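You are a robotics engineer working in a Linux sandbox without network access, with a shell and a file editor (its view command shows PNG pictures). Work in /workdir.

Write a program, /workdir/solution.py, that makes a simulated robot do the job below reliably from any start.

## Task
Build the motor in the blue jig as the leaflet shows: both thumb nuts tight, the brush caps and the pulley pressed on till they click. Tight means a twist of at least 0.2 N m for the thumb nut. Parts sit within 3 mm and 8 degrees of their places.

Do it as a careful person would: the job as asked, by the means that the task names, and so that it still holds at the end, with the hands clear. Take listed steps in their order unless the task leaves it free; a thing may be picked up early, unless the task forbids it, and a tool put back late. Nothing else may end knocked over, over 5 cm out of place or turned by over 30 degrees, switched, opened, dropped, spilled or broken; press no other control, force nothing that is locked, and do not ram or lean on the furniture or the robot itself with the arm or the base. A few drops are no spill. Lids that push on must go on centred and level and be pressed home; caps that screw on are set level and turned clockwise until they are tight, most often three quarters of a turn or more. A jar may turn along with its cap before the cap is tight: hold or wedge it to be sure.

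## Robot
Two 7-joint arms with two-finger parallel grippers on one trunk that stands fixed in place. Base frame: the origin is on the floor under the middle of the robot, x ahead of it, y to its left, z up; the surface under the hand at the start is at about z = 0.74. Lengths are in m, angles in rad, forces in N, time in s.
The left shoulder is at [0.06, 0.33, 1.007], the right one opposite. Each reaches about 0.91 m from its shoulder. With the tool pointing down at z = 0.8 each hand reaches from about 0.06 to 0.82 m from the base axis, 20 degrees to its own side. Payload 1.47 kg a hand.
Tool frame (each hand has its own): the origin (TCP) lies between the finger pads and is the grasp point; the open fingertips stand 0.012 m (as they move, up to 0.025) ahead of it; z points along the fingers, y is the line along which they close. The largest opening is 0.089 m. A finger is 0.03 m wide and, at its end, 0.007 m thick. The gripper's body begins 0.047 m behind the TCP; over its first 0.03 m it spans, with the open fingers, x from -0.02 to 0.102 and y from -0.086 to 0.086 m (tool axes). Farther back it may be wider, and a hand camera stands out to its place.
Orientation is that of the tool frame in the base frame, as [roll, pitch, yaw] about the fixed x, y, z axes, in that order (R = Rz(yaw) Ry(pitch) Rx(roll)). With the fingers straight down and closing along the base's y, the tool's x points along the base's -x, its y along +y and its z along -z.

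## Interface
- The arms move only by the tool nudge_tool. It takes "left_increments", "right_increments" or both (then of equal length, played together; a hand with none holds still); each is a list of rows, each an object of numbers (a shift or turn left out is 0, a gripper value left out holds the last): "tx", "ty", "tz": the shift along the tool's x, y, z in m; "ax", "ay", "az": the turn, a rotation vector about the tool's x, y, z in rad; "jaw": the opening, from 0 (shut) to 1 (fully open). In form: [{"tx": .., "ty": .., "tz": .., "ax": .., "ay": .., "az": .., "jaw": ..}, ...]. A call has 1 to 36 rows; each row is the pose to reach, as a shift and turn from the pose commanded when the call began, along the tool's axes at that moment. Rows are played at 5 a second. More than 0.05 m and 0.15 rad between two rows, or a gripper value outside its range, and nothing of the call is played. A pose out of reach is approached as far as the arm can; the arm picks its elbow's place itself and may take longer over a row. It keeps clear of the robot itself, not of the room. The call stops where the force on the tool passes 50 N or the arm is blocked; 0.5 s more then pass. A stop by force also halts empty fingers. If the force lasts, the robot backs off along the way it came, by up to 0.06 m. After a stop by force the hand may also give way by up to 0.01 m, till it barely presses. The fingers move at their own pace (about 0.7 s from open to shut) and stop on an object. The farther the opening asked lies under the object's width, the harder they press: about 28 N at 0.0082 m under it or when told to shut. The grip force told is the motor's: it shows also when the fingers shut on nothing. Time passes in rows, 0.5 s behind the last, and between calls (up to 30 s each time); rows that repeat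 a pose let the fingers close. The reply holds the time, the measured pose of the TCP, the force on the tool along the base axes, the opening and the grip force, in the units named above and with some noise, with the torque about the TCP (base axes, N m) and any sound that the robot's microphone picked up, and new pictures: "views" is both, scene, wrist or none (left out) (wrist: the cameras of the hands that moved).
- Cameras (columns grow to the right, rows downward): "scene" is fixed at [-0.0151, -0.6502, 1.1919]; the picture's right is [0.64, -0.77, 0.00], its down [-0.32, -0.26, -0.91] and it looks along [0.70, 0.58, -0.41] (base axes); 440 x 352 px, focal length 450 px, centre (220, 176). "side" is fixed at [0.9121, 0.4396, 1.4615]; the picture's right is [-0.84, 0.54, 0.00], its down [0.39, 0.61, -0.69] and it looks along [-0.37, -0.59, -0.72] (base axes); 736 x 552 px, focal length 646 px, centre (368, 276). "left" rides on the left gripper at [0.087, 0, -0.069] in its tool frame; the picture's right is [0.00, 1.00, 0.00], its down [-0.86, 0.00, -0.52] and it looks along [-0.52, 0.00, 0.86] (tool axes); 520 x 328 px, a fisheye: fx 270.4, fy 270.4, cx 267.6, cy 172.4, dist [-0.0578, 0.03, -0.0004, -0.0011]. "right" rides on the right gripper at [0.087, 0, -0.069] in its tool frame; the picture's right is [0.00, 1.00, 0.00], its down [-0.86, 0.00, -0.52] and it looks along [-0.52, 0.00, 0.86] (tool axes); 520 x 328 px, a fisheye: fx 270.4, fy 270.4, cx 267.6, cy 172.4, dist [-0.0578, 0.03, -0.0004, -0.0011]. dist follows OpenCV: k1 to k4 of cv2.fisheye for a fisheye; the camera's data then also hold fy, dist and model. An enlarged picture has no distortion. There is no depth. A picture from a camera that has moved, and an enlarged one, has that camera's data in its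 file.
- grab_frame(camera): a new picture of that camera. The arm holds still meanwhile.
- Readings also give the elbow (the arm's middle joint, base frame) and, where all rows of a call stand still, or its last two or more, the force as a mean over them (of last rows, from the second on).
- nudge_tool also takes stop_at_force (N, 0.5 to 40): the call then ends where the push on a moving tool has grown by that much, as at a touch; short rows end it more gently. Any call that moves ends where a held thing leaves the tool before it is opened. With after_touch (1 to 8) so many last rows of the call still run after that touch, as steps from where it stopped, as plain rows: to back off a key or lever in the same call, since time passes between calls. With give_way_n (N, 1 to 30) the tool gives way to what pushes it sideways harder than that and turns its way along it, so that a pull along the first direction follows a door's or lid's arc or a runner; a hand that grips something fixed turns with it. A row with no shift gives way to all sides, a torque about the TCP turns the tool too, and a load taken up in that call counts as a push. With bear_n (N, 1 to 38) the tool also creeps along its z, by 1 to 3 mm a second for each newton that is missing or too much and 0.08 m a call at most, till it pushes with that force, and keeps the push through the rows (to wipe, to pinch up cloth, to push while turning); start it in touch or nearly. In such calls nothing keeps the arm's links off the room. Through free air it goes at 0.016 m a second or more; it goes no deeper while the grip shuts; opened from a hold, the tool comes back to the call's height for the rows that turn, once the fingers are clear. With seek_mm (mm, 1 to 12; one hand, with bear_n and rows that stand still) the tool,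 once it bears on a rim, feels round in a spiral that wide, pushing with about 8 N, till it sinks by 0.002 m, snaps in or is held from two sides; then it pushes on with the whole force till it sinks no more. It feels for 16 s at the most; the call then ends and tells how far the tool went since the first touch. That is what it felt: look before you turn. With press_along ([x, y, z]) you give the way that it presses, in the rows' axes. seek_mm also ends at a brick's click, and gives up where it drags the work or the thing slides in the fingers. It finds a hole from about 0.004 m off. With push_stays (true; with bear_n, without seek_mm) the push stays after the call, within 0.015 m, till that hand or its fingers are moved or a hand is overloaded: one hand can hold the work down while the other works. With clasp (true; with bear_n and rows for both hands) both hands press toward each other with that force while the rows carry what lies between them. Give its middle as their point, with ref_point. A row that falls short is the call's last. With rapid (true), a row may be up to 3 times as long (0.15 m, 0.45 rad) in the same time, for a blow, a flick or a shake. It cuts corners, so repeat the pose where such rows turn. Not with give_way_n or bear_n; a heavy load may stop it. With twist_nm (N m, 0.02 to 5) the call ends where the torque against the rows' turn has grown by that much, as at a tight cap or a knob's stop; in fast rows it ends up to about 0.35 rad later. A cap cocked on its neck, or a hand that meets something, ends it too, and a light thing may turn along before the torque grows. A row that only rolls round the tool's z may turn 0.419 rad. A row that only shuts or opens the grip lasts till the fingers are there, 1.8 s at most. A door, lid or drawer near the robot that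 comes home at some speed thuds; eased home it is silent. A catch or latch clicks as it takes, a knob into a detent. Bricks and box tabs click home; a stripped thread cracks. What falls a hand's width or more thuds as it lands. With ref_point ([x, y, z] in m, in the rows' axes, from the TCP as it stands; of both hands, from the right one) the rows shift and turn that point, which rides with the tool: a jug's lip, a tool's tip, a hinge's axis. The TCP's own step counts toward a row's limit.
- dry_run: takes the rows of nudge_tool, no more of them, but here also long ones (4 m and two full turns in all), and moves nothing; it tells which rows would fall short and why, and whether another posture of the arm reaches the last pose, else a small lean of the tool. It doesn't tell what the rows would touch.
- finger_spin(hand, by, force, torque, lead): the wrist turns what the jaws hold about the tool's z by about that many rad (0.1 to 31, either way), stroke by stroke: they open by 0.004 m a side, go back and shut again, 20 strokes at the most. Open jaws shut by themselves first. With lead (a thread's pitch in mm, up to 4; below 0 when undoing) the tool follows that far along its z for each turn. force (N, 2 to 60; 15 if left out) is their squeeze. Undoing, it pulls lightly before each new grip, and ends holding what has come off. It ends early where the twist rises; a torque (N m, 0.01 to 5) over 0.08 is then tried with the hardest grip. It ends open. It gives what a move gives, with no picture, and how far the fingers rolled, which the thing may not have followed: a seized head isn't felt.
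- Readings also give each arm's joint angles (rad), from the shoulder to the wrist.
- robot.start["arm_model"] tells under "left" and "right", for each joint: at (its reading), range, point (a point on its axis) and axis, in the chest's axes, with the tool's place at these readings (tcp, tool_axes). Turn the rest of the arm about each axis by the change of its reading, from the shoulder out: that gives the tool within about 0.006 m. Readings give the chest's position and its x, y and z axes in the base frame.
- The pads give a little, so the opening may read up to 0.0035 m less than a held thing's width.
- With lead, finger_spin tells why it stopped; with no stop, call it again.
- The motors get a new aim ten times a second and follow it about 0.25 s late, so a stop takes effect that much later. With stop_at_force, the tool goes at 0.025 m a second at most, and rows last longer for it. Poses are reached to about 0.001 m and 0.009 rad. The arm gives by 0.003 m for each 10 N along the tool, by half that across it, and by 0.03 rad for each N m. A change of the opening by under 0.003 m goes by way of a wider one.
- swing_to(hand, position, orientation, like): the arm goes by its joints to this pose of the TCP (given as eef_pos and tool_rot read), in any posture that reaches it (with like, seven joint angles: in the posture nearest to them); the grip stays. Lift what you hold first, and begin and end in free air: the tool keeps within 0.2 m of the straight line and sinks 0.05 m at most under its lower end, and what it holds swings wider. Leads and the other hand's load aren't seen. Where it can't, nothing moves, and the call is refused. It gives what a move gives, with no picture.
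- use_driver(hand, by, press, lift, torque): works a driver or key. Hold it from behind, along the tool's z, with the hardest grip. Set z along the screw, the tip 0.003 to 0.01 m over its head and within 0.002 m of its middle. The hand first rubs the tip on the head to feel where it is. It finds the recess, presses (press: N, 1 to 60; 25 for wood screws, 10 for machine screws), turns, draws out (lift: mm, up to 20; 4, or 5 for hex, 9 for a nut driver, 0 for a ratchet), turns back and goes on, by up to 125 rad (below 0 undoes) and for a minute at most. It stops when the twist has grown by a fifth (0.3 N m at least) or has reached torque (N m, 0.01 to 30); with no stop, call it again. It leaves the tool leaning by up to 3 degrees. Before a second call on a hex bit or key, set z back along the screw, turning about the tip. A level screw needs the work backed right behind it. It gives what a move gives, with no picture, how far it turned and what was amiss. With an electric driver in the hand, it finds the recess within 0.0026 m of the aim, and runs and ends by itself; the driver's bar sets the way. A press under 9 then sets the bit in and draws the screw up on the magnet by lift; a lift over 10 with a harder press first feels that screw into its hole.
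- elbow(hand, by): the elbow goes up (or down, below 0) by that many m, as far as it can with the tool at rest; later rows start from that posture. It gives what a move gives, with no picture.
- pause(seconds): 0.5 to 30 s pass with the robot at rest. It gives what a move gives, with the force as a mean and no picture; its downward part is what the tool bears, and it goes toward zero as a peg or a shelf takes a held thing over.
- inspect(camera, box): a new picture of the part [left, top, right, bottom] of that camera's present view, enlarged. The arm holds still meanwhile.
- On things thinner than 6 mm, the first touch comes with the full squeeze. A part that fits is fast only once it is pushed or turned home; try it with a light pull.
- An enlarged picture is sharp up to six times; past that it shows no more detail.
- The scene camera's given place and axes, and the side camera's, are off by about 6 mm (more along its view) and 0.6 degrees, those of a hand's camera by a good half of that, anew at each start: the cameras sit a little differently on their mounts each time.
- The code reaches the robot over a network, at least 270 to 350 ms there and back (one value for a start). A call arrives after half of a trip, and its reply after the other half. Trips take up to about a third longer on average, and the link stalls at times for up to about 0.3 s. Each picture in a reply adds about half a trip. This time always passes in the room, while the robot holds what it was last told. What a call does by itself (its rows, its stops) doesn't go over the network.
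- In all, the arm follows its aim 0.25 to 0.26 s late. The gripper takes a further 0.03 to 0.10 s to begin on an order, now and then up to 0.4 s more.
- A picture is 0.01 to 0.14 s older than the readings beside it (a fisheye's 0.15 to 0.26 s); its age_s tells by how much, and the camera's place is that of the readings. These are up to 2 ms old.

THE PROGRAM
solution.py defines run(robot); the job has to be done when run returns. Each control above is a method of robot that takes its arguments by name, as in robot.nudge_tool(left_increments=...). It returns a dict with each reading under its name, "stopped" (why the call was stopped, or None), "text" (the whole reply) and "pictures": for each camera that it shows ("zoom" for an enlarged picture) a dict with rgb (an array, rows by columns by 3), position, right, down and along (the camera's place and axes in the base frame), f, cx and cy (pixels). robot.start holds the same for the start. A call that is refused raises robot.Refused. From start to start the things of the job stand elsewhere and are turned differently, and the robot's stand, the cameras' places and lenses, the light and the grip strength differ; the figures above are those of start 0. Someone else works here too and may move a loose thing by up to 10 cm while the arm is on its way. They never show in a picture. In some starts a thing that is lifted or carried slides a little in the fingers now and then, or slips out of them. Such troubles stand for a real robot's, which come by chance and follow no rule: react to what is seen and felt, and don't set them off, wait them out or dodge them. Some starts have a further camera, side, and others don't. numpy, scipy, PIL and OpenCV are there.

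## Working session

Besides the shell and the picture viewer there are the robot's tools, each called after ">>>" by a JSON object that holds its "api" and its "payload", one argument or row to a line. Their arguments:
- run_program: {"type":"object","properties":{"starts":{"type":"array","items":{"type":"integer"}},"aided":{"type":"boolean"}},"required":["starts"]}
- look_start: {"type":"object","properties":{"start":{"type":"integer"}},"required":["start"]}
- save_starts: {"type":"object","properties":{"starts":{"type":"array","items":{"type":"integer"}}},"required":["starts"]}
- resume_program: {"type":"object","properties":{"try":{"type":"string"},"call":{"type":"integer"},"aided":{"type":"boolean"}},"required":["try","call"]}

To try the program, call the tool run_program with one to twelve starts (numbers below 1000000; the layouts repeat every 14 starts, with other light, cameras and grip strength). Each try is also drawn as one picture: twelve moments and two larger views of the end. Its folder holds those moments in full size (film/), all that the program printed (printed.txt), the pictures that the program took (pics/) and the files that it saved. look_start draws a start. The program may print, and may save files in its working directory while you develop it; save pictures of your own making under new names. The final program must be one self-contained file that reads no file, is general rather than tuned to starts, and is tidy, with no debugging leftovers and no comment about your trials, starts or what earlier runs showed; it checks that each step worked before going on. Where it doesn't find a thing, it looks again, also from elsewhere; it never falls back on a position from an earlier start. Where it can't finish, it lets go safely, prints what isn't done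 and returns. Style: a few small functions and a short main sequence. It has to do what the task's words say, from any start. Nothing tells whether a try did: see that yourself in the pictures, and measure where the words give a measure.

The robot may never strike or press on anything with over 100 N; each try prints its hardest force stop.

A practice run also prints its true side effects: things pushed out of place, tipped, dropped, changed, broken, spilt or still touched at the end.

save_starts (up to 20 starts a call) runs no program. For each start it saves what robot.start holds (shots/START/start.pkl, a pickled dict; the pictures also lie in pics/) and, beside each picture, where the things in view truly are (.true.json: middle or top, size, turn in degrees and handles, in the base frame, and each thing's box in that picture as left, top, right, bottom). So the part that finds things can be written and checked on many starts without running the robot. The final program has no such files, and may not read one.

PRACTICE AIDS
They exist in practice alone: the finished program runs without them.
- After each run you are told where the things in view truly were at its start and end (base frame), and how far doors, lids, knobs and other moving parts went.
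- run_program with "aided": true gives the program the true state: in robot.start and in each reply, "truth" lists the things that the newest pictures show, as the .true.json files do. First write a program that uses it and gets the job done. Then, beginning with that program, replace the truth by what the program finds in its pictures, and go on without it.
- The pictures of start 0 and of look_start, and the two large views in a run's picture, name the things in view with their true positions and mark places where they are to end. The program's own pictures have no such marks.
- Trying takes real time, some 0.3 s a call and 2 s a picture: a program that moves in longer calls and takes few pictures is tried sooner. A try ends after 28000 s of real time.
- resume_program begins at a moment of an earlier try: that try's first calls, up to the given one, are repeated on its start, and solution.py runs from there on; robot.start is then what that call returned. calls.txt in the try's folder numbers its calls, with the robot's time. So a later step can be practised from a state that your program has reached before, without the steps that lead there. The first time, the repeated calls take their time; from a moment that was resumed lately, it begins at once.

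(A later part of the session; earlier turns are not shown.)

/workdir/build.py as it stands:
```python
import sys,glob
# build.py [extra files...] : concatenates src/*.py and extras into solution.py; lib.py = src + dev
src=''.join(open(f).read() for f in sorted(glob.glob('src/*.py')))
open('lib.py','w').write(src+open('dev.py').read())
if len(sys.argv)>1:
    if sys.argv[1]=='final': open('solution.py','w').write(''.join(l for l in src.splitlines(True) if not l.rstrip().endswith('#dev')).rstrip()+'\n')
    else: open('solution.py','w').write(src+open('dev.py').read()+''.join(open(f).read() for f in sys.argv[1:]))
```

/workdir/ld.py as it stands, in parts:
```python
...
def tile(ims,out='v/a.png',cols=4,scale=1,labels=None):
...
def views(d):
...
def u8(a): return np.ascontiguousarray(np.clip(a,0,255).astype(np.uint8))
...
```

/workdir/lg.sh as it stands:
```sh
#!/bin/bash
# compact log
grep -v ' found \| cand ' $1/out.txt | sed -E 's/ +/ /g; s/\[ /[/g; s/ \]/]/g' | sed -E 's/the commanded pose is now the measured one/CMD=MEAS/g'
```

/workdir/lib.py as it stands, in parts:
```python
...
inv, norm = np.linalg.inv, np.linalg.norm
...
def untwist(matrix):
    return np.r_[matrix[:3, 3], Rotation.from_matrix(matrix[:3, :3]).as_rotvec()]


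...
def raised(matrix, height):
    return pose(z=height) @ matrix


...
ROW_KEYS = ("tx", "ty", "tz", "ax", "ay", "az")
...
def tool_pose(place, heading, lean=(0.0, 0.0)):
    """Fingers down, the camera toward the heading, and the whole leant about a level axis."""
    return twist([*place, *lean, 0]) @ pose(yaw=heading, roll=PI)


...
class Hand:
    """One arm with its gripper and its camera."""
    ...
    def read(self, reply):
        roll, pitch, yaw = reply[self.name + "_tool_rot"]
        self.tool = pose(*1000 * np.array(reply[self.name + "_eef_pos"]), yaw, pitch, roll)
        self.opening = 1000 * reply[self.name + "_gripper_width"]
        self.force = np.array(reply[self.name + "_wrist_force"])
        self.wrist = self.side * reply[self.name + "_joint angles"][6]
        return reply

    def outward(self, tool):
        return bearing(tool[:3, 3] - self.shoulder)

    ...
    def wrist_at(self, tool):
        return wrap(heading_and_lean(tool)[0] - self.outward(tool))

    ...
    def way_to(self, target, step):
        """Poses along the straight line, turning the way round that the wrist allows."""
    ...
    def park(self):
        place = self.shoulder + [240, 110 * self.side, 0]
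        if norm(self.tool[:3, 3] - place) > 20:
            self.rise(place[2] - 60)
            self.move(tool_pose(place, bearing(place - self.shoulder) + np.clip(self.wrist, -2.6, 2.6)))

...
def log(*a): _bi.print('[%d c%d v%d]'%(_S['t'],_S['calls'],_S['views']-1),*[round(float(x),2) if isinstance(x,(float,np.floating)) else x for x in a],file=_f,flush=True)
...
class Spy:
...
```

View /workdir/runs/010_start13/film.png

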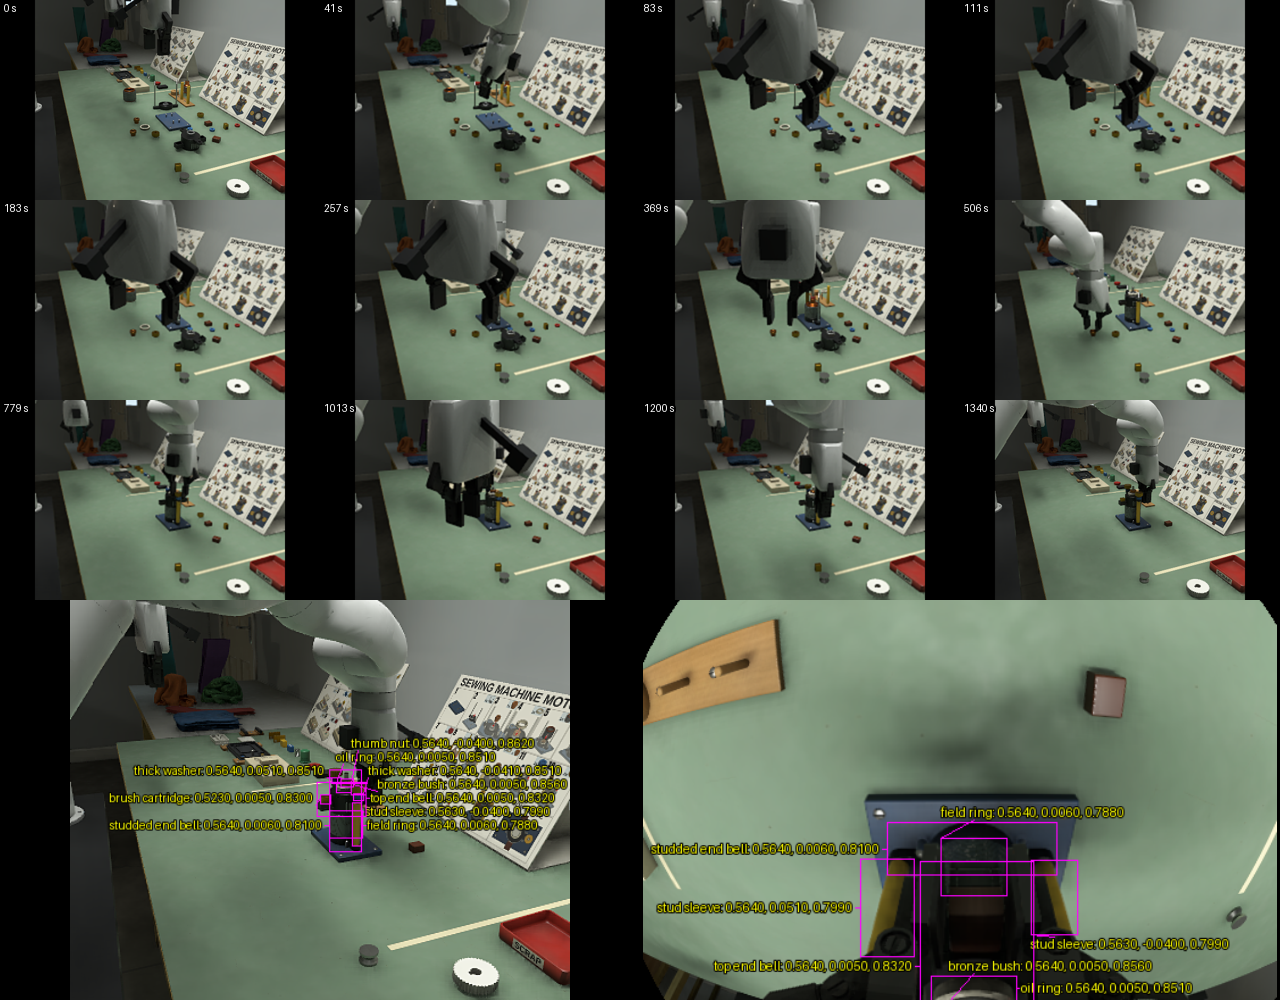

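```bash
cd /workdir && cat > x_mot.py <<'E'
def run(robot):
    robot=Spy(robot); H=[Hand(robot,n) for n in('left','right')]
    D=[1,1,1,1e3,1e3,1e3]
    for h in H:
        for o in H:
            if o is not h: o.park()
        st=dict(aim=h.tool.copy())
        def play(P,tag,**k):
            rows=[dict(zip(ROW_KEYS,(untwist(inv(st['aim'])@t)/[1e3,1e3,1e3,1,1,1]).tolist())) for t in P]
            r=h.read(robot.nudge_tool(**{h.name+'_increments':rows},**k)); st['aim']=P[-1]
            e=np.r_[(h.tool-P[-1])[:3,3],untwist(h.tool@inv(P[-1]))[3:]*1e3]
            log(tag,e.round(1),np.array(r[h.name+'_joint angles']) if tag in('go','20') else '')
        for k,(x,y,w) in enumerate([(564,0,2.5),(400,200,1),(564,-100,-1),(700,200,0),(350,0,-2),(564,0,2.5)]):
            T=tool_pose((x,y*h.side,940),0); T=tool_pose(T[:3,3],h.outward(T)-h.side*w)
            if k==3:
                r=h.read(robot.swing_to(hand=h.name,position=(T[:3,3]/1e3).tolist(),orientation=Rotation.from_matrix(T[:3,:3]).as_euler('xyz').tolist(),like=[-h.side*h.outward(T),.5,0,1.8,0,1,h.side*h.wrist_at(T)])); st['aim']=T
                log('swing',untwist(inv(T)@h.tool)*D,r[h.name+'_joint angles'])
            else: play(h.way_to(T,40)[:36],'go')
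            a=lambda *z:[raised(st['aim'],q) for q in z]
            play(a(-20,-40),'20')
            play(a(0,0,0),'rest')
            play(a(-3),'3')
            play(a(-3),'3')
            if k in(0,3):
                play(a(-5,-10,-15),'5s',stop_at_force=6)
                play(a(-3,-6,-9),'3s',stop_at_force=6)
                play(a(-1.5,-3,-4.5),'1.5s',stop_at_force=6)
                play(a(3,0),'bob')
                play(a(6,0),'bob6')
            play(h.way_to(T,30),'up')
E
python3 build.py x_mot.py
```

```text
(no output)
```

>>> {"api": "run_program", "payload": {
  "starts": [9],
  "aided": true
}}

```text
start 9: the program ran to its end; ended at 158 s after 95 calls; force stops 0; side effects: none; picture: runs/011_start9/film.png
truly, at the start (base frame, m): studded end bell middle [0.44, 0.014, 0.8], turned -19.0 degrees; bronze bush middle [0.673, 0.342, 0.749], turned -77.0 degrees; bronze bush middle [0.689, -0.026, 0.749], turned -84.0 degrees; oil ring middle [0.585, 0.13, 0.744], turned 77.0 degrees; oil ring middle [0.811, 0.346, 0.744], turned -89.0 degrees; field ring middle [0.418, 0.285, 0.766], turned 141.0 degrees; armature middle [0.374, 0.113, 0.799], turned 94.0 degrees; stud sleeve middle [0.699, 0.197, 0.785], turned -90.0 degrees; stud sleeve middle [0.699, 0.139, 0.785], turned -90.0 degrees; thrust collar middle [0.639, 0.079, 0.744], turned 153.0 degrees; top end bell middle [0.526, -0.162, 0.764], turned 19.0 degrees; thick washer middle [0.383, -0.079, 0.744], turned 126.0 degrees; brush cartridge middle [0.729, 0.035, 0.75], turned -175.0 degrees; thick washer middle [0.73, -0.073, 0.744], turned -127.0 degrees; brush cartridge middle [0.697, -0.199, 0.75], turned 146.0 degrees; thumb nut middle [0.5, 0.221,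 0.747], turned 137.0 degrees
truly, at the end (base frame, m): studded end bell middle [0.44, 0.014, 0.8], turned -19.0 degrees; bronze bush middle [0.673, 0.342, 0.749], turned -77.0 degrees; bronze bush middle [0.689, -0.026, 0.749], turned -84.0 degrees; oil ring middle [0.585, 0.13, 0.744], turned 77.0 degrees; oil ring middle [0.811, 0.346, 0.744], turned -89.0 degrees; field ring middle [0.418, 0.285, 0.766], turned 141.0 degrees; armature middle [0.374, 0.113, 0.799], turned 94.0 degrees; stud sleeve middle [0.699, 0.197, 0.785], turned -90.0 degrees; stud sleeve middle [0.699, 0.139, 0.785], turned -90.0 degrees; thrust collar middle [0.639, 0.079, 0.744], turned 153.0 degrees; top end bell middle [0.526, -0.162, 0.764], turned 19.0 degrees; thick washer middle [0.383, -0.079, 0.744], turned 126.0 degrees; brush cartridge middle [0.729, 0.035, 0.75], turned -175.0 degrees; thick washer middle [0.73, -0.073, 0.744], turned -127.0 degrees; brush cartridge middle [0.697, -0.199, 0.75], turned 146.0 degrees; thumb nut middle [0.5, 0.221, 0.747], turned 137.0 degrees
```

```bash
cd /workdir; ./lg.sh runs/011_start9 | sed -E 's/^\[([0-9]+) [^]]*\] /\1 /' | cut -c1-200 | awk '{ if ($2=="go"||$2=="swing") printf "\n%s", $0; else {$1=""; printf " |%s", $0} }'
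```

```text
5 go [1. 0.7 2. -0.4 -0. -0.3] [3. -0.73 -2.09 1.45 -0.64 1.33 -2.14] | 20 [1.2 -0.2 0.4 -0.4 -0. -0.3] [2.99 -0.78 -2.1 1.51 -0.69 1.25 -2.1] | rest [0.9 -0.1 0.4 -0.4 -0. -0.3] | 3 [1.2 -0.3 -0.1 -0.4 -0. -0.3] | 3 [0.5 -1.1 -0.5 -0.4 -0. -0.3] | 5s [0.4 -0.9 -1. 1.6 0.1 -0.3] | 3s [-1.1 -1.6 -0.1 -0.4 -0. -0.3] | 1.5s [-0.9 -0.9 -0.3 -0.4 -0. -0.3] | bob [-1.1 -0.5 0.6 -0.4 -0. -0.3] | bob6 [-1.1 -0.4 0.6 -0.4 -0. -0.3] | up [0.8 -0.8 -0.4 -0.4 -0. -0.3]
22 go [1.1 -0.5 -0.4 -1.2 -3.9 -4.8] [1.33 -0.52 -0.87 2.43 -0.44 1.1 -0.64] | 20 [0.1 -0.9 -0.6 1.9 0.8 -4.8] [1.37 -0.46 -0.96 2.5 -0.45 0.97 -0.64] | rest [0.2 -0.9 -0.1 0.3 -1.6 -4.8] | 3 [0. -0.3 -1.3 0.3 -1.6 -4.8] | 3 [-0.4 0.1 -1.6 0.3 -1.6 -4.8] | up [-1.4 -0.1 -0.7 -1. -4.9 -4.8]
32 go [-0.1 1.5 -0.4 -2.1 1.4 3.3] [1.13 0.87 -0.81 1.05 0.59 1.43 0.74] | 20 [0.7 1.6 0.6 -4. 0.9 -0.7] [1.17 0.9 -0.83 1.14 0.64 1.35 0.7] | rest [1.1 1.6 0.7 -4. 0.9 -0.7] | 3 [1. 1.5 0.1 -4. 0.9 -0.7] | 3 [0.1 0.6 1.2 -4. 0.9 -0.7] | up [-1.2 -0.5 -1.9 -4. 0.9 -0.7]
40 swing [-0.16 0.24 -0.3 1.59 0. 1.6] [0.195, 0.686, 0.01, 1.145, -0.009, 1.311, 0.002] | 20 [0.4 1.9 -1.2 0.6 -0.1 -1.6] [0.19 0.7 0.01 1.24 -0.01 1.2 -0.] | rest [0.4 1.7 -1. 0.6 -0.1 -1.6] | 3 [0.4 1.4 -0.4 0.6 -0.1 -1.6] | 3 [-0.6 0.8 -0.8 0.6 -0.1 -1.6] | 5s [0.6 0. -0.7 0.6 -0.1 -1.6] | 3s [-0.4 0. 0.1 0.6 -0.1 -1.6] | 1.5s [-0.2 0.2 -0.3 0.6 -0.1 -1.6] | bob [-0.2 0.3 -0.4 0.6 -0.1 -1.6] | bob6 [0.5 -0.7 1.9 0.4 -1.1 -1.6] | up [1.6 0.1 0.3 0.4 -1.1 -1.6]
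57 go [-3.7 -1.1 -0.3 2.6 -1.6 -0.2] [0.67 -0.07 0.19 2.2 0.01 1.01 2.] | 20 [-1. -1.2 1. 2.6 -1.6 -0.2] [0.66 -0.02 0.19 2.26 0. 0.9 2.] | rest [-1. -1.2 0.6 2.6 -1.6 -0.2] | 3 [-1. -1.1 1.1 2.6 -1.6 -0.2] | 3 [-0.5 -0.5 0.4 2.6 -1.6 -0.2] | up [-1. 0.3 0.7 2.6 -1.6 -0.2]
71 go [0.7 -0.1 0.8 1.6 0.1 -0.3] [0.32 0.5 0.34 1.48 -0.17 1.2 -2.4] | 20 [-0.8 0.8 -1.4 1.7 -1.9 2.7] [0.31 0.53 0.34 1.56 -0.19 1.09 -2.38] | rest [-0.9 0.6 -1.3 1.7 -1.9 2.7] | 3 [-0.8 0.7 -1.8 1.6 0.1 2.7] | 3 [0. 0. -2.3 1.6 0.1 2.7] | up [0.7 -0.3 -0.9 0.7 -2. 2.7]
85 go [0.2 -1.4 -0.7 -1.3 5.1 2.3] [1.15 0.6 -0.78 1.47 0.43 1.26 -2.76] | 20 [-0.2 -0.8 -0.5 1.8 3.9 0.3] [1.14 0.63 -0.74 1.54 0.45 1.16 -2.77] | rest [-0.1 -1.5 -0.6 1.8 3.9 0.3] | 3 [-1.5 -1.6 -1.6 -0.1 5. 0.3] | 3 [-0.9 -2.6 -1.8 -0.1 5. 0.3] | 5s [-1.8 -2.1 -2. -0.2 4. 0.3] | 3s [-0.9 -3.5 -1. -0.2 4. 0.3] | 1.5s [-0.6 -3. -1.1 -0.1 5. 0.3] | bob [-0.6 -3. -0.7 -0.2 4. 0.3] | bob6 [-1.8 -3.5 -2.1 -0.1 5. 0.3] | up [-1.1 -1.4 -2.3 1.8 3.9 0.3]
102 go [-1.9 -3.8 -0.3 3.2 -4.3 -4.2] [1.26 -0.51 -0.83 2.45 -0.42 1.09 -0.65] | 20 [-0.8 -3.7 -0.5 -0.1 -0.6 -0.2] [1.3 -0.44 -0.91 2.51 -0.43 0.96 -0.67] | rest [-0.4 -4. 0. -0.1 -0.6 -0.2] | 3 [-0.1 -2.5 -0.1 -0.1 -0.6 -0.2] | 3 [-0.5 -3. -0.4 0.1 0.4 -2.2] | up [-2.6 -0.6 -0.1 -0.3 -1.6 -0.2]
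112 go [0.1 -3.7 -1.5 -2.1 -1.5 -1.3] [1.11 0.85 -0.76 1.06 0.55 1.42 0.75] | 20 [-0.4 -3.5 -1.3 -0.6 0.2 2.7] [1.15 0.88 -0.78 1.16 0.59 1.33 0.72] | rest [-0.9 -3.5 -2.1 -0.6 0.2 2.7] | 3 [-0.9 -3.4 -2.3 -0.6 0.2 2.7] | 3 [-0.7 -2. -2.3 -0.6 0.2 2.7] | up [0.2 -4.7 0. -1.1 -1.7 2.7]
120 swing [0.43 -0.12 -0.7 3.59 0. 1.4] [0.197, 0.688, 0.003, 1.141, 0.002, 1.312, 0.0] | 20 [-0.7 -0.5 -0.2 3.1 2.7 -5.4] [0.2 0.7 0. 1.23 0. 1.21 0.] | rest [-0.7 -0.5 -0.2 3.1 2.7 -5.4] | 3 [-0.7 -0.6 -0.9 3.1 2.7 -5.4] | 3 [0.5 0.5 -0.4 3.1 2.7 -5.4] | 5s [0.3 0.2 0.2 3.1 2.7 -5.4] | 3s [-0.4 0.8 0.2 3.1 2.7 -5.4] | 1.5s [-1. 0.3 -0.4 3.1 2.7 -5.4] | bob [-1. -0.4 0. 3.1 2.7 -5.4] | bob6 [-0.1 -1.1 0. 3.1 2.7 -5.4] | up [5. 2. 0.3 3.5 0.7 -5.4]
138 go [0.7 -1.4 0.6 3.3 -2.5 0.2] [0.68 -0.07 0.16 2.2 0.02 1.01 1.98] | 20 [-0.5 -1. -0.7 2.5 -0.6 2.2] [0.68 -0.02 0.17 2.27 0.01 0.89 1.99] | rest [-0.7 -1. -0.6 2.5 -0.6 2.2] | 3 [0.5 0.2 -0.3 2.5 -0.6 2.2] | 3 [-0.7 0.2 -0.1 2.5 -0.6 2.2] | up [0.5 1.5 -1.5 5.1 -1.6 2.2]
151 go [-0.2 0.6 0.1 0.8 3. 1.3] [0.32 0.5 0.34 1.48 -0.17 1.2 -2.4] | 20 [1. -0.6 0. -0.5 2. -2.7] [0.31 0.53 0.34 1.54 -0.19 1.1 -2.39] | rest [0.4 -0.7 -0.6 0.8 4. -0.7] | 3 [0.7 -0.4 -1.1 0.8 4. -2.7] | 3 [0.7 -0.4 -0.1 0.8 4. -2.7] | up [-1.2 -0.4 -0.1 0.8 4. -2.7]
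```

```bash
cd /workdir && wc -l runs/00[2-7]*/printed.txt runs/00[2-7]*/solution.py | head -20; grep -l -i "step\|dead" runs/00[2-7]*/solution.py; tail -22 runs/006_start0/solution.py | cut -c1-220; head -50 runs/006_start0/printed.txt | cut -c1-160
```

```text
   16 runs/002_start0/printed.txt
   60 runs/003_start0/printed.txt
   18 runs/004_start0/printed.txt
    0 runs/005_start0/printed.txt
    0 runs/006_start0/printed.txt
    0 runs/007_start0/printed.txt
    9 runs/002_start0/solution.py
   32 runs/003_start0/solution.py
   87 runs/004_start0/solution.py
   91 runs/005_start0/solution.py
  103 runs/006_start0/solution.py
   94 runs/007_start0/solution.py
  510 total
runs/003_start0/solution.py
runs/004_start0/solution.py
runs/005_start0/solution.py
runs/006_start0/solution.py
runs/007_start0/solution.py
      rep('arr')
      for k in range(4):
          b.upd(robot.pause(seconds=0.5)); rep('p')
      def raw(d,n=1,hold=0):
          d=b.R(h).T@np.array(d)/1000
          b.upd(robot.nudge_tool(right_increments=[dict(tx=d[0]*k/n,ty=d[1]*k/n,tz=d[2]*k/n) for k in list(range(1,n+1))+[n]*hold]))
      for d in [(.3,0,0)]*5+[(-.3,0,0)]*5+[(0,.3,0)]*4+[(0,-.3,0)]*4+[(0,0,-2)]*8+[(0,0,2)]*3+[(0,0,0)]*2:
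          raw(d); T=T+np.array(d)/1000; rep(d)
          if d[2]: b.upd(robot.pause(seconds=0.5)); rep('   p')
      p=b.grab(h,'open'); print(b.R(h).T@(p['position']-b.P(h)))
      # gripper pictures
      c=b.fixed['scene']['position']; X=np.array([0.45,-0.3,1.03]); az=np.arctan2(X[1]-c[1],X[0]-c[0])
      for head,jaw in [(az+np.pi/2,1),(az+np.pi/2,0.25),(az,0.25),(az,1)]:
          b.move(h,X,down(head),jaw=jaw,hold=5); b.zoom('scene',X+[0,0,.075],0.115,'grip'); b.zoom('scene',X+[0,0,.02],0.055,'grip')
          print(b.st['right_gripper_width'])
      for n,X,r,heads in [('top',(.577,-.287,.764),.06,(0.2,1.8,2.7)),('cart',(.502,-.191,.75),.018,(0,1.7,2.8)),('nut',(.714,-.386,.747),.02,(2.8,)),('washer',(.583,-.42,.744),.016,(2.8,))]:
          for head in heads:
              b.aim(h,X,down(head,0.3),0.2,up=0.25,hold=4); b.zoom(h,X,r,n)
              b.aim(h,X,down(head,-0.5),0.2,up=0.0,hold=4); b.zoom(h,X,r,n)
          b.move(h,b.P(h)+[0,0,.1])
      b.move(h,[0.4,-0.25,1.0],down(2.8),hold=3); b.grab(h,'raw')
    finally: b.save()
```

```bash
cd /workdir && ls runs/006_start0; sed -n 76,82p runs/006_start0/solution.py | cut -c1-250;  grep -v "^ *p " runs/006_start0/out.txt | head -36 | cut -c1-130
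```

```text
calls.txt
film
film.png
log.pkl
out.txt
pics
printed.txt
solution.py
    try:
      h='right'
      b.move('left',[0.3,0.45,1.08],down(-1.5))
      T=np.array([0.55,-0.135,0.86]); b.move(h,T+[0,0,.1],down(2.8))
      b.move(h,T,down(2.8))
      def rep(t): print(t,((b.P(h)-T)*1000).round(2),Rot.from_matrix(b.R(h)@down(2.8).T).as_rotvec()*1000,b.st[h+'_joint angles'])
      rep('arr')
arr [-0.1 -0.1 -0.3] [ 2.1713  1.3498 -1.0016] [2.539, -0.627, -2.011, 1.925, -0.665, 1.028, -1.972]
(0.3, 0, 0) [ 0.1 -1.   0.1] [ 2.1713  1.3498 -1.0016] [2.538, -0.627, -2.011, 1.925, -0.667, 1.028, -1.974]
(0.3, 0, 0) [-0.3 -0.9  0. ] [ 2.1713  1.3498 -1.0016] [2.538, -0.627, -2.011, 1.925, -0.667, 1.028, -1.974]
(0.3, 0, 0) [-0.6 -0.9  0. ] [ 2.1713  1.3498 -1.0016] [2.538, -0.627, -2.011, 1.925, -0.667, 1.028, -1.974]
(0.3, 0, 0) [-0.1 -1.9  0.1] [ 2.1713  1.3498 -1.0016] [2.538, -0.628, -2.012, 1.923, -0.667, 1.028, -1.976]
(0.3, 0, 0) [ 0.3 -1.1  0. ] [ 2.1713  1.3498 -1.0016] [2.541, -0.632, -2.014, 1.918, -0.668, 1.031, -1.976]
(-0.3, 0, 0) [ 0.6 -1.2  0. ] [ 2.1713  1.3498 -1.0016] [2.541, -0.63, -2.014, 1.918, -0.668, 1.031, -1.976]
(-0.3, 0, 0) [ 0.2 -1.5  0.1] [ 2.1713  1.3498 -1.0016] [2.538, -0.628, -2.011, 1.923, -0.667, 1.03, -1.976]
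(-0.3, 0, 0) [ 0.5 -1.4  0.1] [ 2.1713  1.3498 -1.0016] [2.538, -0.628, -2.011, 1.923, -0.667, 1.03, -1.976]
(-0.3, 0, 0) [ 0.8 -1.5  0.1] [ 2.1713  1.3498 -1.0016] [2.538, -0.628, -2.011, 1.923, -0.667, 1.03, -1.976]
(-0.3, 0, 0) [ 0.2 -0.7 -0.2] [ 2.1713  1.3498 -1.0016] [2.538, -0.628, -2.011, 1.925, -0.667, 1.028, -1.974]
(0, 0.3, 0) [ 0.3 -1.2 -0.2] [ 2.1713  1.3498 -1.0016] [2.538, -0.628, -2.011, 1.925, -0.667, 1.028, -1.974]
(0, 0.3, 0) [ 0.3 -1.5 -0.2] [ 2.1713  1.3498 -1.0016] [2.538, -0.628, -2.011, 1.925, -0.667, 1.028, -1.974]
(0, 0.3, 0) [ 0.3 -1.8 -0.2] [ 2.1713  1.3498 -1.0016] [2.538, -0.628, -2.011, 1.925, -0.667, 1.028, -1.974]
(0, 0.3, 0) [ 0.5 -0.4  0.2] [ 1.5009 -0.5328  1.    ] [2.541, -0.63, -2.011, 1.922, -0.668, 1.03, -1.972]
(0, -0.3, 0) [ 0.6 -0.5  0. ] [ 2.1713  1.3498 -1.0016] [2.543, -0.63, -2.012, 1.922, -0.668, 1.03, -1.97]
(0, -0.3, 0) [ 0.  -1.2  0. ] [ 2.1713  1.3498 -1.0016] [2.538, -0.628, -2.009, 1.927, -0.667, 1.028, -1.972]
(0, -0.3, 0) [ 0.  -0.9 -0.1] [ 2.1713  1.3498 -1.0016] [2.538, -0.628, -2.009, 1.927, -0.667, 1.028, -1.972]
(0, -0.3, 0) [ 0.6 -1.4 -0.2] [ 2.1713  1.3498 -1.0016] [2.536, -0.628, -2.009, 1.925, -0.668, 1.028, -1.974]
(0, 0, -2) [ 0.2 -1.1 -0.3] [ 2.1713  1.3498 -1.0016] [2.539, -0.632, -2.012, 1.927, -0.672, 1.025, -1.972]
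(0, 0, -2) [ 0.5 -1.2 -0.8] [ 2.1713  1.3498 -1.0016] [2.541, -0.637, -2.018, 1.927, -0.677, 1.021, -1.969]
(0, 0, -2) [ 0.1 -1.8 -0.3] [ 2.1713  1.3498 -1.0016] [2.539, -0.637, -2.018, 1.932, -0.681, 1.018, -1.967]
(0, 0, -2) [ 0.  -1.4 -0.3] [ 2.1713  1.3498 -1.0016] [2.543, -0.642, -2.021, 1.932, -0.684, 1.014, -1.963]
(0, 0, -2) [ 0.1 -1.1 -0.6] [ 2.1713  1.3498 -1.0016] [2.546, -0.646, -2.026, 1.932, -0.689, 1.011, -1.962]
(0, 0, -2) [ 0.1 -1.3 -0.5] [ 2.1713  1.3498 -1.0016] [2.548, -0.649, -2.028, 1.934, -0.693, 1.007, -1.96]
(0, 0, -2) [ 0.  -1.1 -0.4] [ 2.1713  1.3498 -1.0016] [2.55, -0.653, -2.032, 1.936, -0.696, 1.004, -1.957]
(0, 0, -2) [ 0.1 -1.3 -0.4] [ 2.1713  1.3498 -1.0016] [2.553, -0.656, -2.035, 1.937, -0.702, 1.0, -1.955]
(0, 0, 2) [ 0.3 -1.5 -0.3] [ 2.1713  1.3498 -1.0016] [2.55, -0.653, -2.03, 1.936, -0.698, 1.005, -1.957]
(0, 0, 2) [ 0.1 -1.4 -0.2] [ 2.1713  1.3498 -1.0016] [2.546, -0.651, -2.026, 1.934, -0.695, 1.009, -1.958]
(0, 0, 2) [ 0.1 -1.4 -0.1] [ 2.1713  1.3498 -1.0016] [2.543, -0.648, -2.023, 1.932, -0.693, 1.012, -1.96]
(0, 0, 0) [ 0.1 -1.3 -0.2] [ 2.1713  1.3498 -1.0016] [2.545, -0.648, -2.023, 1.932, -0.693, 1.012, -1.96]
(0, 0, 0) [ 0.1 -1.3 -0.2] [ 2.1713  1.3498 -1.0016] [2.545, -0.648, -2.023, 1.932, -0.693, 1.012, -1.96]
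[ 0.088   0.0003 -0.0693]
0.0887
0.0224
0.0224
```

```bash
cd /workdir && ./lg.sh runs/010_start12 | grep STEP; tail -5 runs/010_start12/calls.txt; ls runs/010_start12/film; cat > t.py <<'E'
from ld import *
fs=sorted(glob.glob('runs/010_start12/film/*.png'))
tile([np.array(Image.open(f).convert('RGB')) for f in fs[-6:]],cols=3,labels=[f[-22:] for f in fs[-6:]])
E
python3 t.py
```

```text
[109 c72 v35] STEP studded end bell left 1.6 grip [-46. 0. 112.68 180. 0. 90.] from [462.49 77.61 740.01 0. 0. -98.6] to [613.98 5.57 750.01 0. 0. -89.98]
79 141.1 s nudge_tool
80 141.4 s inspect
81 143.4 s nudge_tool
82 145.1 s nudge_tool
83 146.1 s nudge_tool
00_0s.png
01_13s.png
02_20s.png
03_32s.png
04_47s.png
05_63s.png
06_70s.png
07_85s.png
08_96s.png
09_109s.png
10_133s.png
11_146s.png
```

View /workdir/v/a.png

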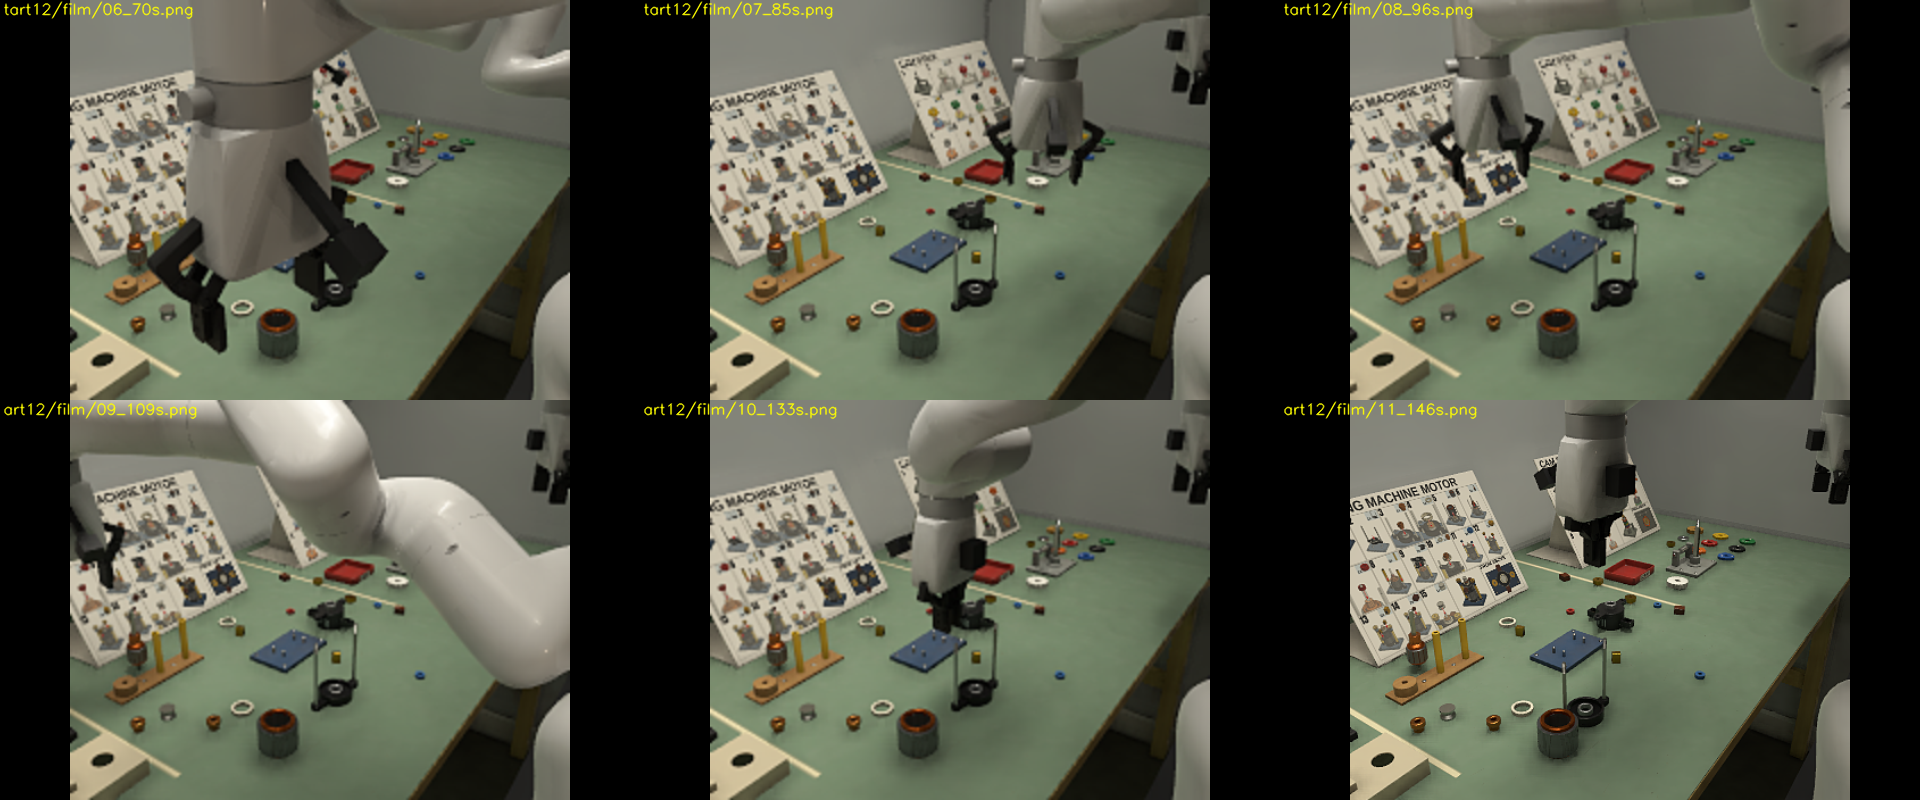

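```bash
cd /workdir && ./lg.sh runs/010_start13 | grep "STEP\| held \| load " | sed -E 's/ grip \[.*//; s/^\[[^]]*\] //; s/held.*free/H/; s/load.*free/L/' | paste - - - ; cat > t.py <<'E'
from ld import *
V=views('runs/010_start13'); I=[47,53,59,64,65,71,77,88,101,113,118,120,130,131,143,144,126,138]
tile([u8(255*(V[i].rgb/255)**.75) for i in I],cols=6,scale=.55,labels=I)
E
python3 t.py
```

```text
STEP studded end bell left 1.51	H 0.89 [0.13 -0.16 -0.06 -0.19 -0.07 -0.12]	L 0.9 [-0.64 0.17 -0.08 0.02 0.31 0.1]
STEP bronze bush left 1.0	H 0.99 [-0.38 -0.1 -0.26 -0.42 0.49 -0.]	L 0.97 [0.05 -0.01 0.03 0. -0.14 0.]
STEP oil ring left 2.29	H 0.93 [0.37 -0.1 0.55 -0.42 0.36 -0.]	L 0.94 [-0.01 0.04 -0.06 0.07 -0.07 -0.]
STEP field ring left 0.93	H 0.74 [0.35 -0.01 0.27 0.01 -0.08 0.]	L 0.74 [0.01 -0. -0.02 -0. -0.07 -0.]
STEP armature left 4.57	H 0.8 [-0.45 -1.01 -0.43 -0.66 0.17 -0.]	L 0.84 [-0.12 0.01 -0.22 0.02 -0.11 0.]
STEP thrust collar right 8.28	H 0.98 [0.05 -0.02 0.08 -0.15 -0.19 0.]	L 0.98 [-0.11 0.04 -0.33 0.27 0.22 0.]
STEP stud sleeve left 3.62	H 0.96 [-0.4 -0.27 -0.84 -0.71 0.31 -0.]	L 0.94 [0.03 0.31 -0.23 0.19 -0.23 0.]
STEP stud sleeve left 4.31	H 0.99 [-1.04 0.38 -0.52 0.62 0.35 0.]	L 0.94 [0.7 -0.23 -0.02 -0.21 -0.65 -0.01]
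STEP top end bell right 1.34	H 0.7 [0.47 0.06 0.32 0.05 -0.35 -0.02]	L 0.7 [-0.03 -0.01 -0.08 -0.01 0.06 -0.03]
STEP oil ring left 5.53	H 0.96 [0.37 0.03 0.5 0.05 0.31 -0.]	L 0.98 [-0.09 0.03 -0.11 0.06 -0.01 0.]
STEP bronze bush right 1.53	H 0.98 [-0.2 0.01 -0.18 0.07 0.13 0.]	L 0.98 [-0.36 0.05 -0.17 0.17 0.42 -0.]
STEP thick washer right 3.13	H 0.92 [-0.06 0.02 -0.05 0.24 0.02 -0.]	L 0.96 [-0.21 -0.02 -0.21 -0.08 0.15 0.]
STEP thick washer right 8.36	H 0.98 [0.08 0.05 0.37 0.37 0.28 0.]	L 0.97 [0.01 0.01 -0.2 -0.04 -0.65 -0.]
STEP thumb nut right 1.27	H 0.86 [0.55 0.12 0.6 0.19 0.48 -0.]	L 0.76 [-0.13 -0.08 -0.11 -0.23 -0.37 0.]
STEP thumb nut left 3.84	H 0.9 [0.22 -0.71 0.37 -2.11 0.73 -0.01]	L 0.77 [-1.09 0. -1.03 0.32 0.45 0.]
STEP brush cartridge right 3.85	H 0.87 [0.32 0.48 -0.13 1.46 -2.87 -0.19]	L 0.88 [-0.04 0.05 0.64 0.32 4.4 -0.04]
> nudge_tool ['the right tool went since the first touch: [0.0016, 0.0013, -0.009]', 'stopped in row 3 (right hand): it sank and bears again, or is held from two sides; CMD=MEAS'] STOPPED:stopped in row 3 (right hand): it sank and bears again, or is held from two sides; CMD=MEAS	STEP brush cartridge right 6.84	H 0.98 [0.25 0. 0.23 -0.07 -0.02 -0.]
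L 0.99 [0.12 0. -0.05 0.05 -0.34 0.03]	STEP brush cap right 5.9	H 0.96 [0. -0.15 0.22 -0.83 2.21 0.27]
L 0.92 [-0.29 -0.06 -0.26 0.8 0.44 -0.41]		
```

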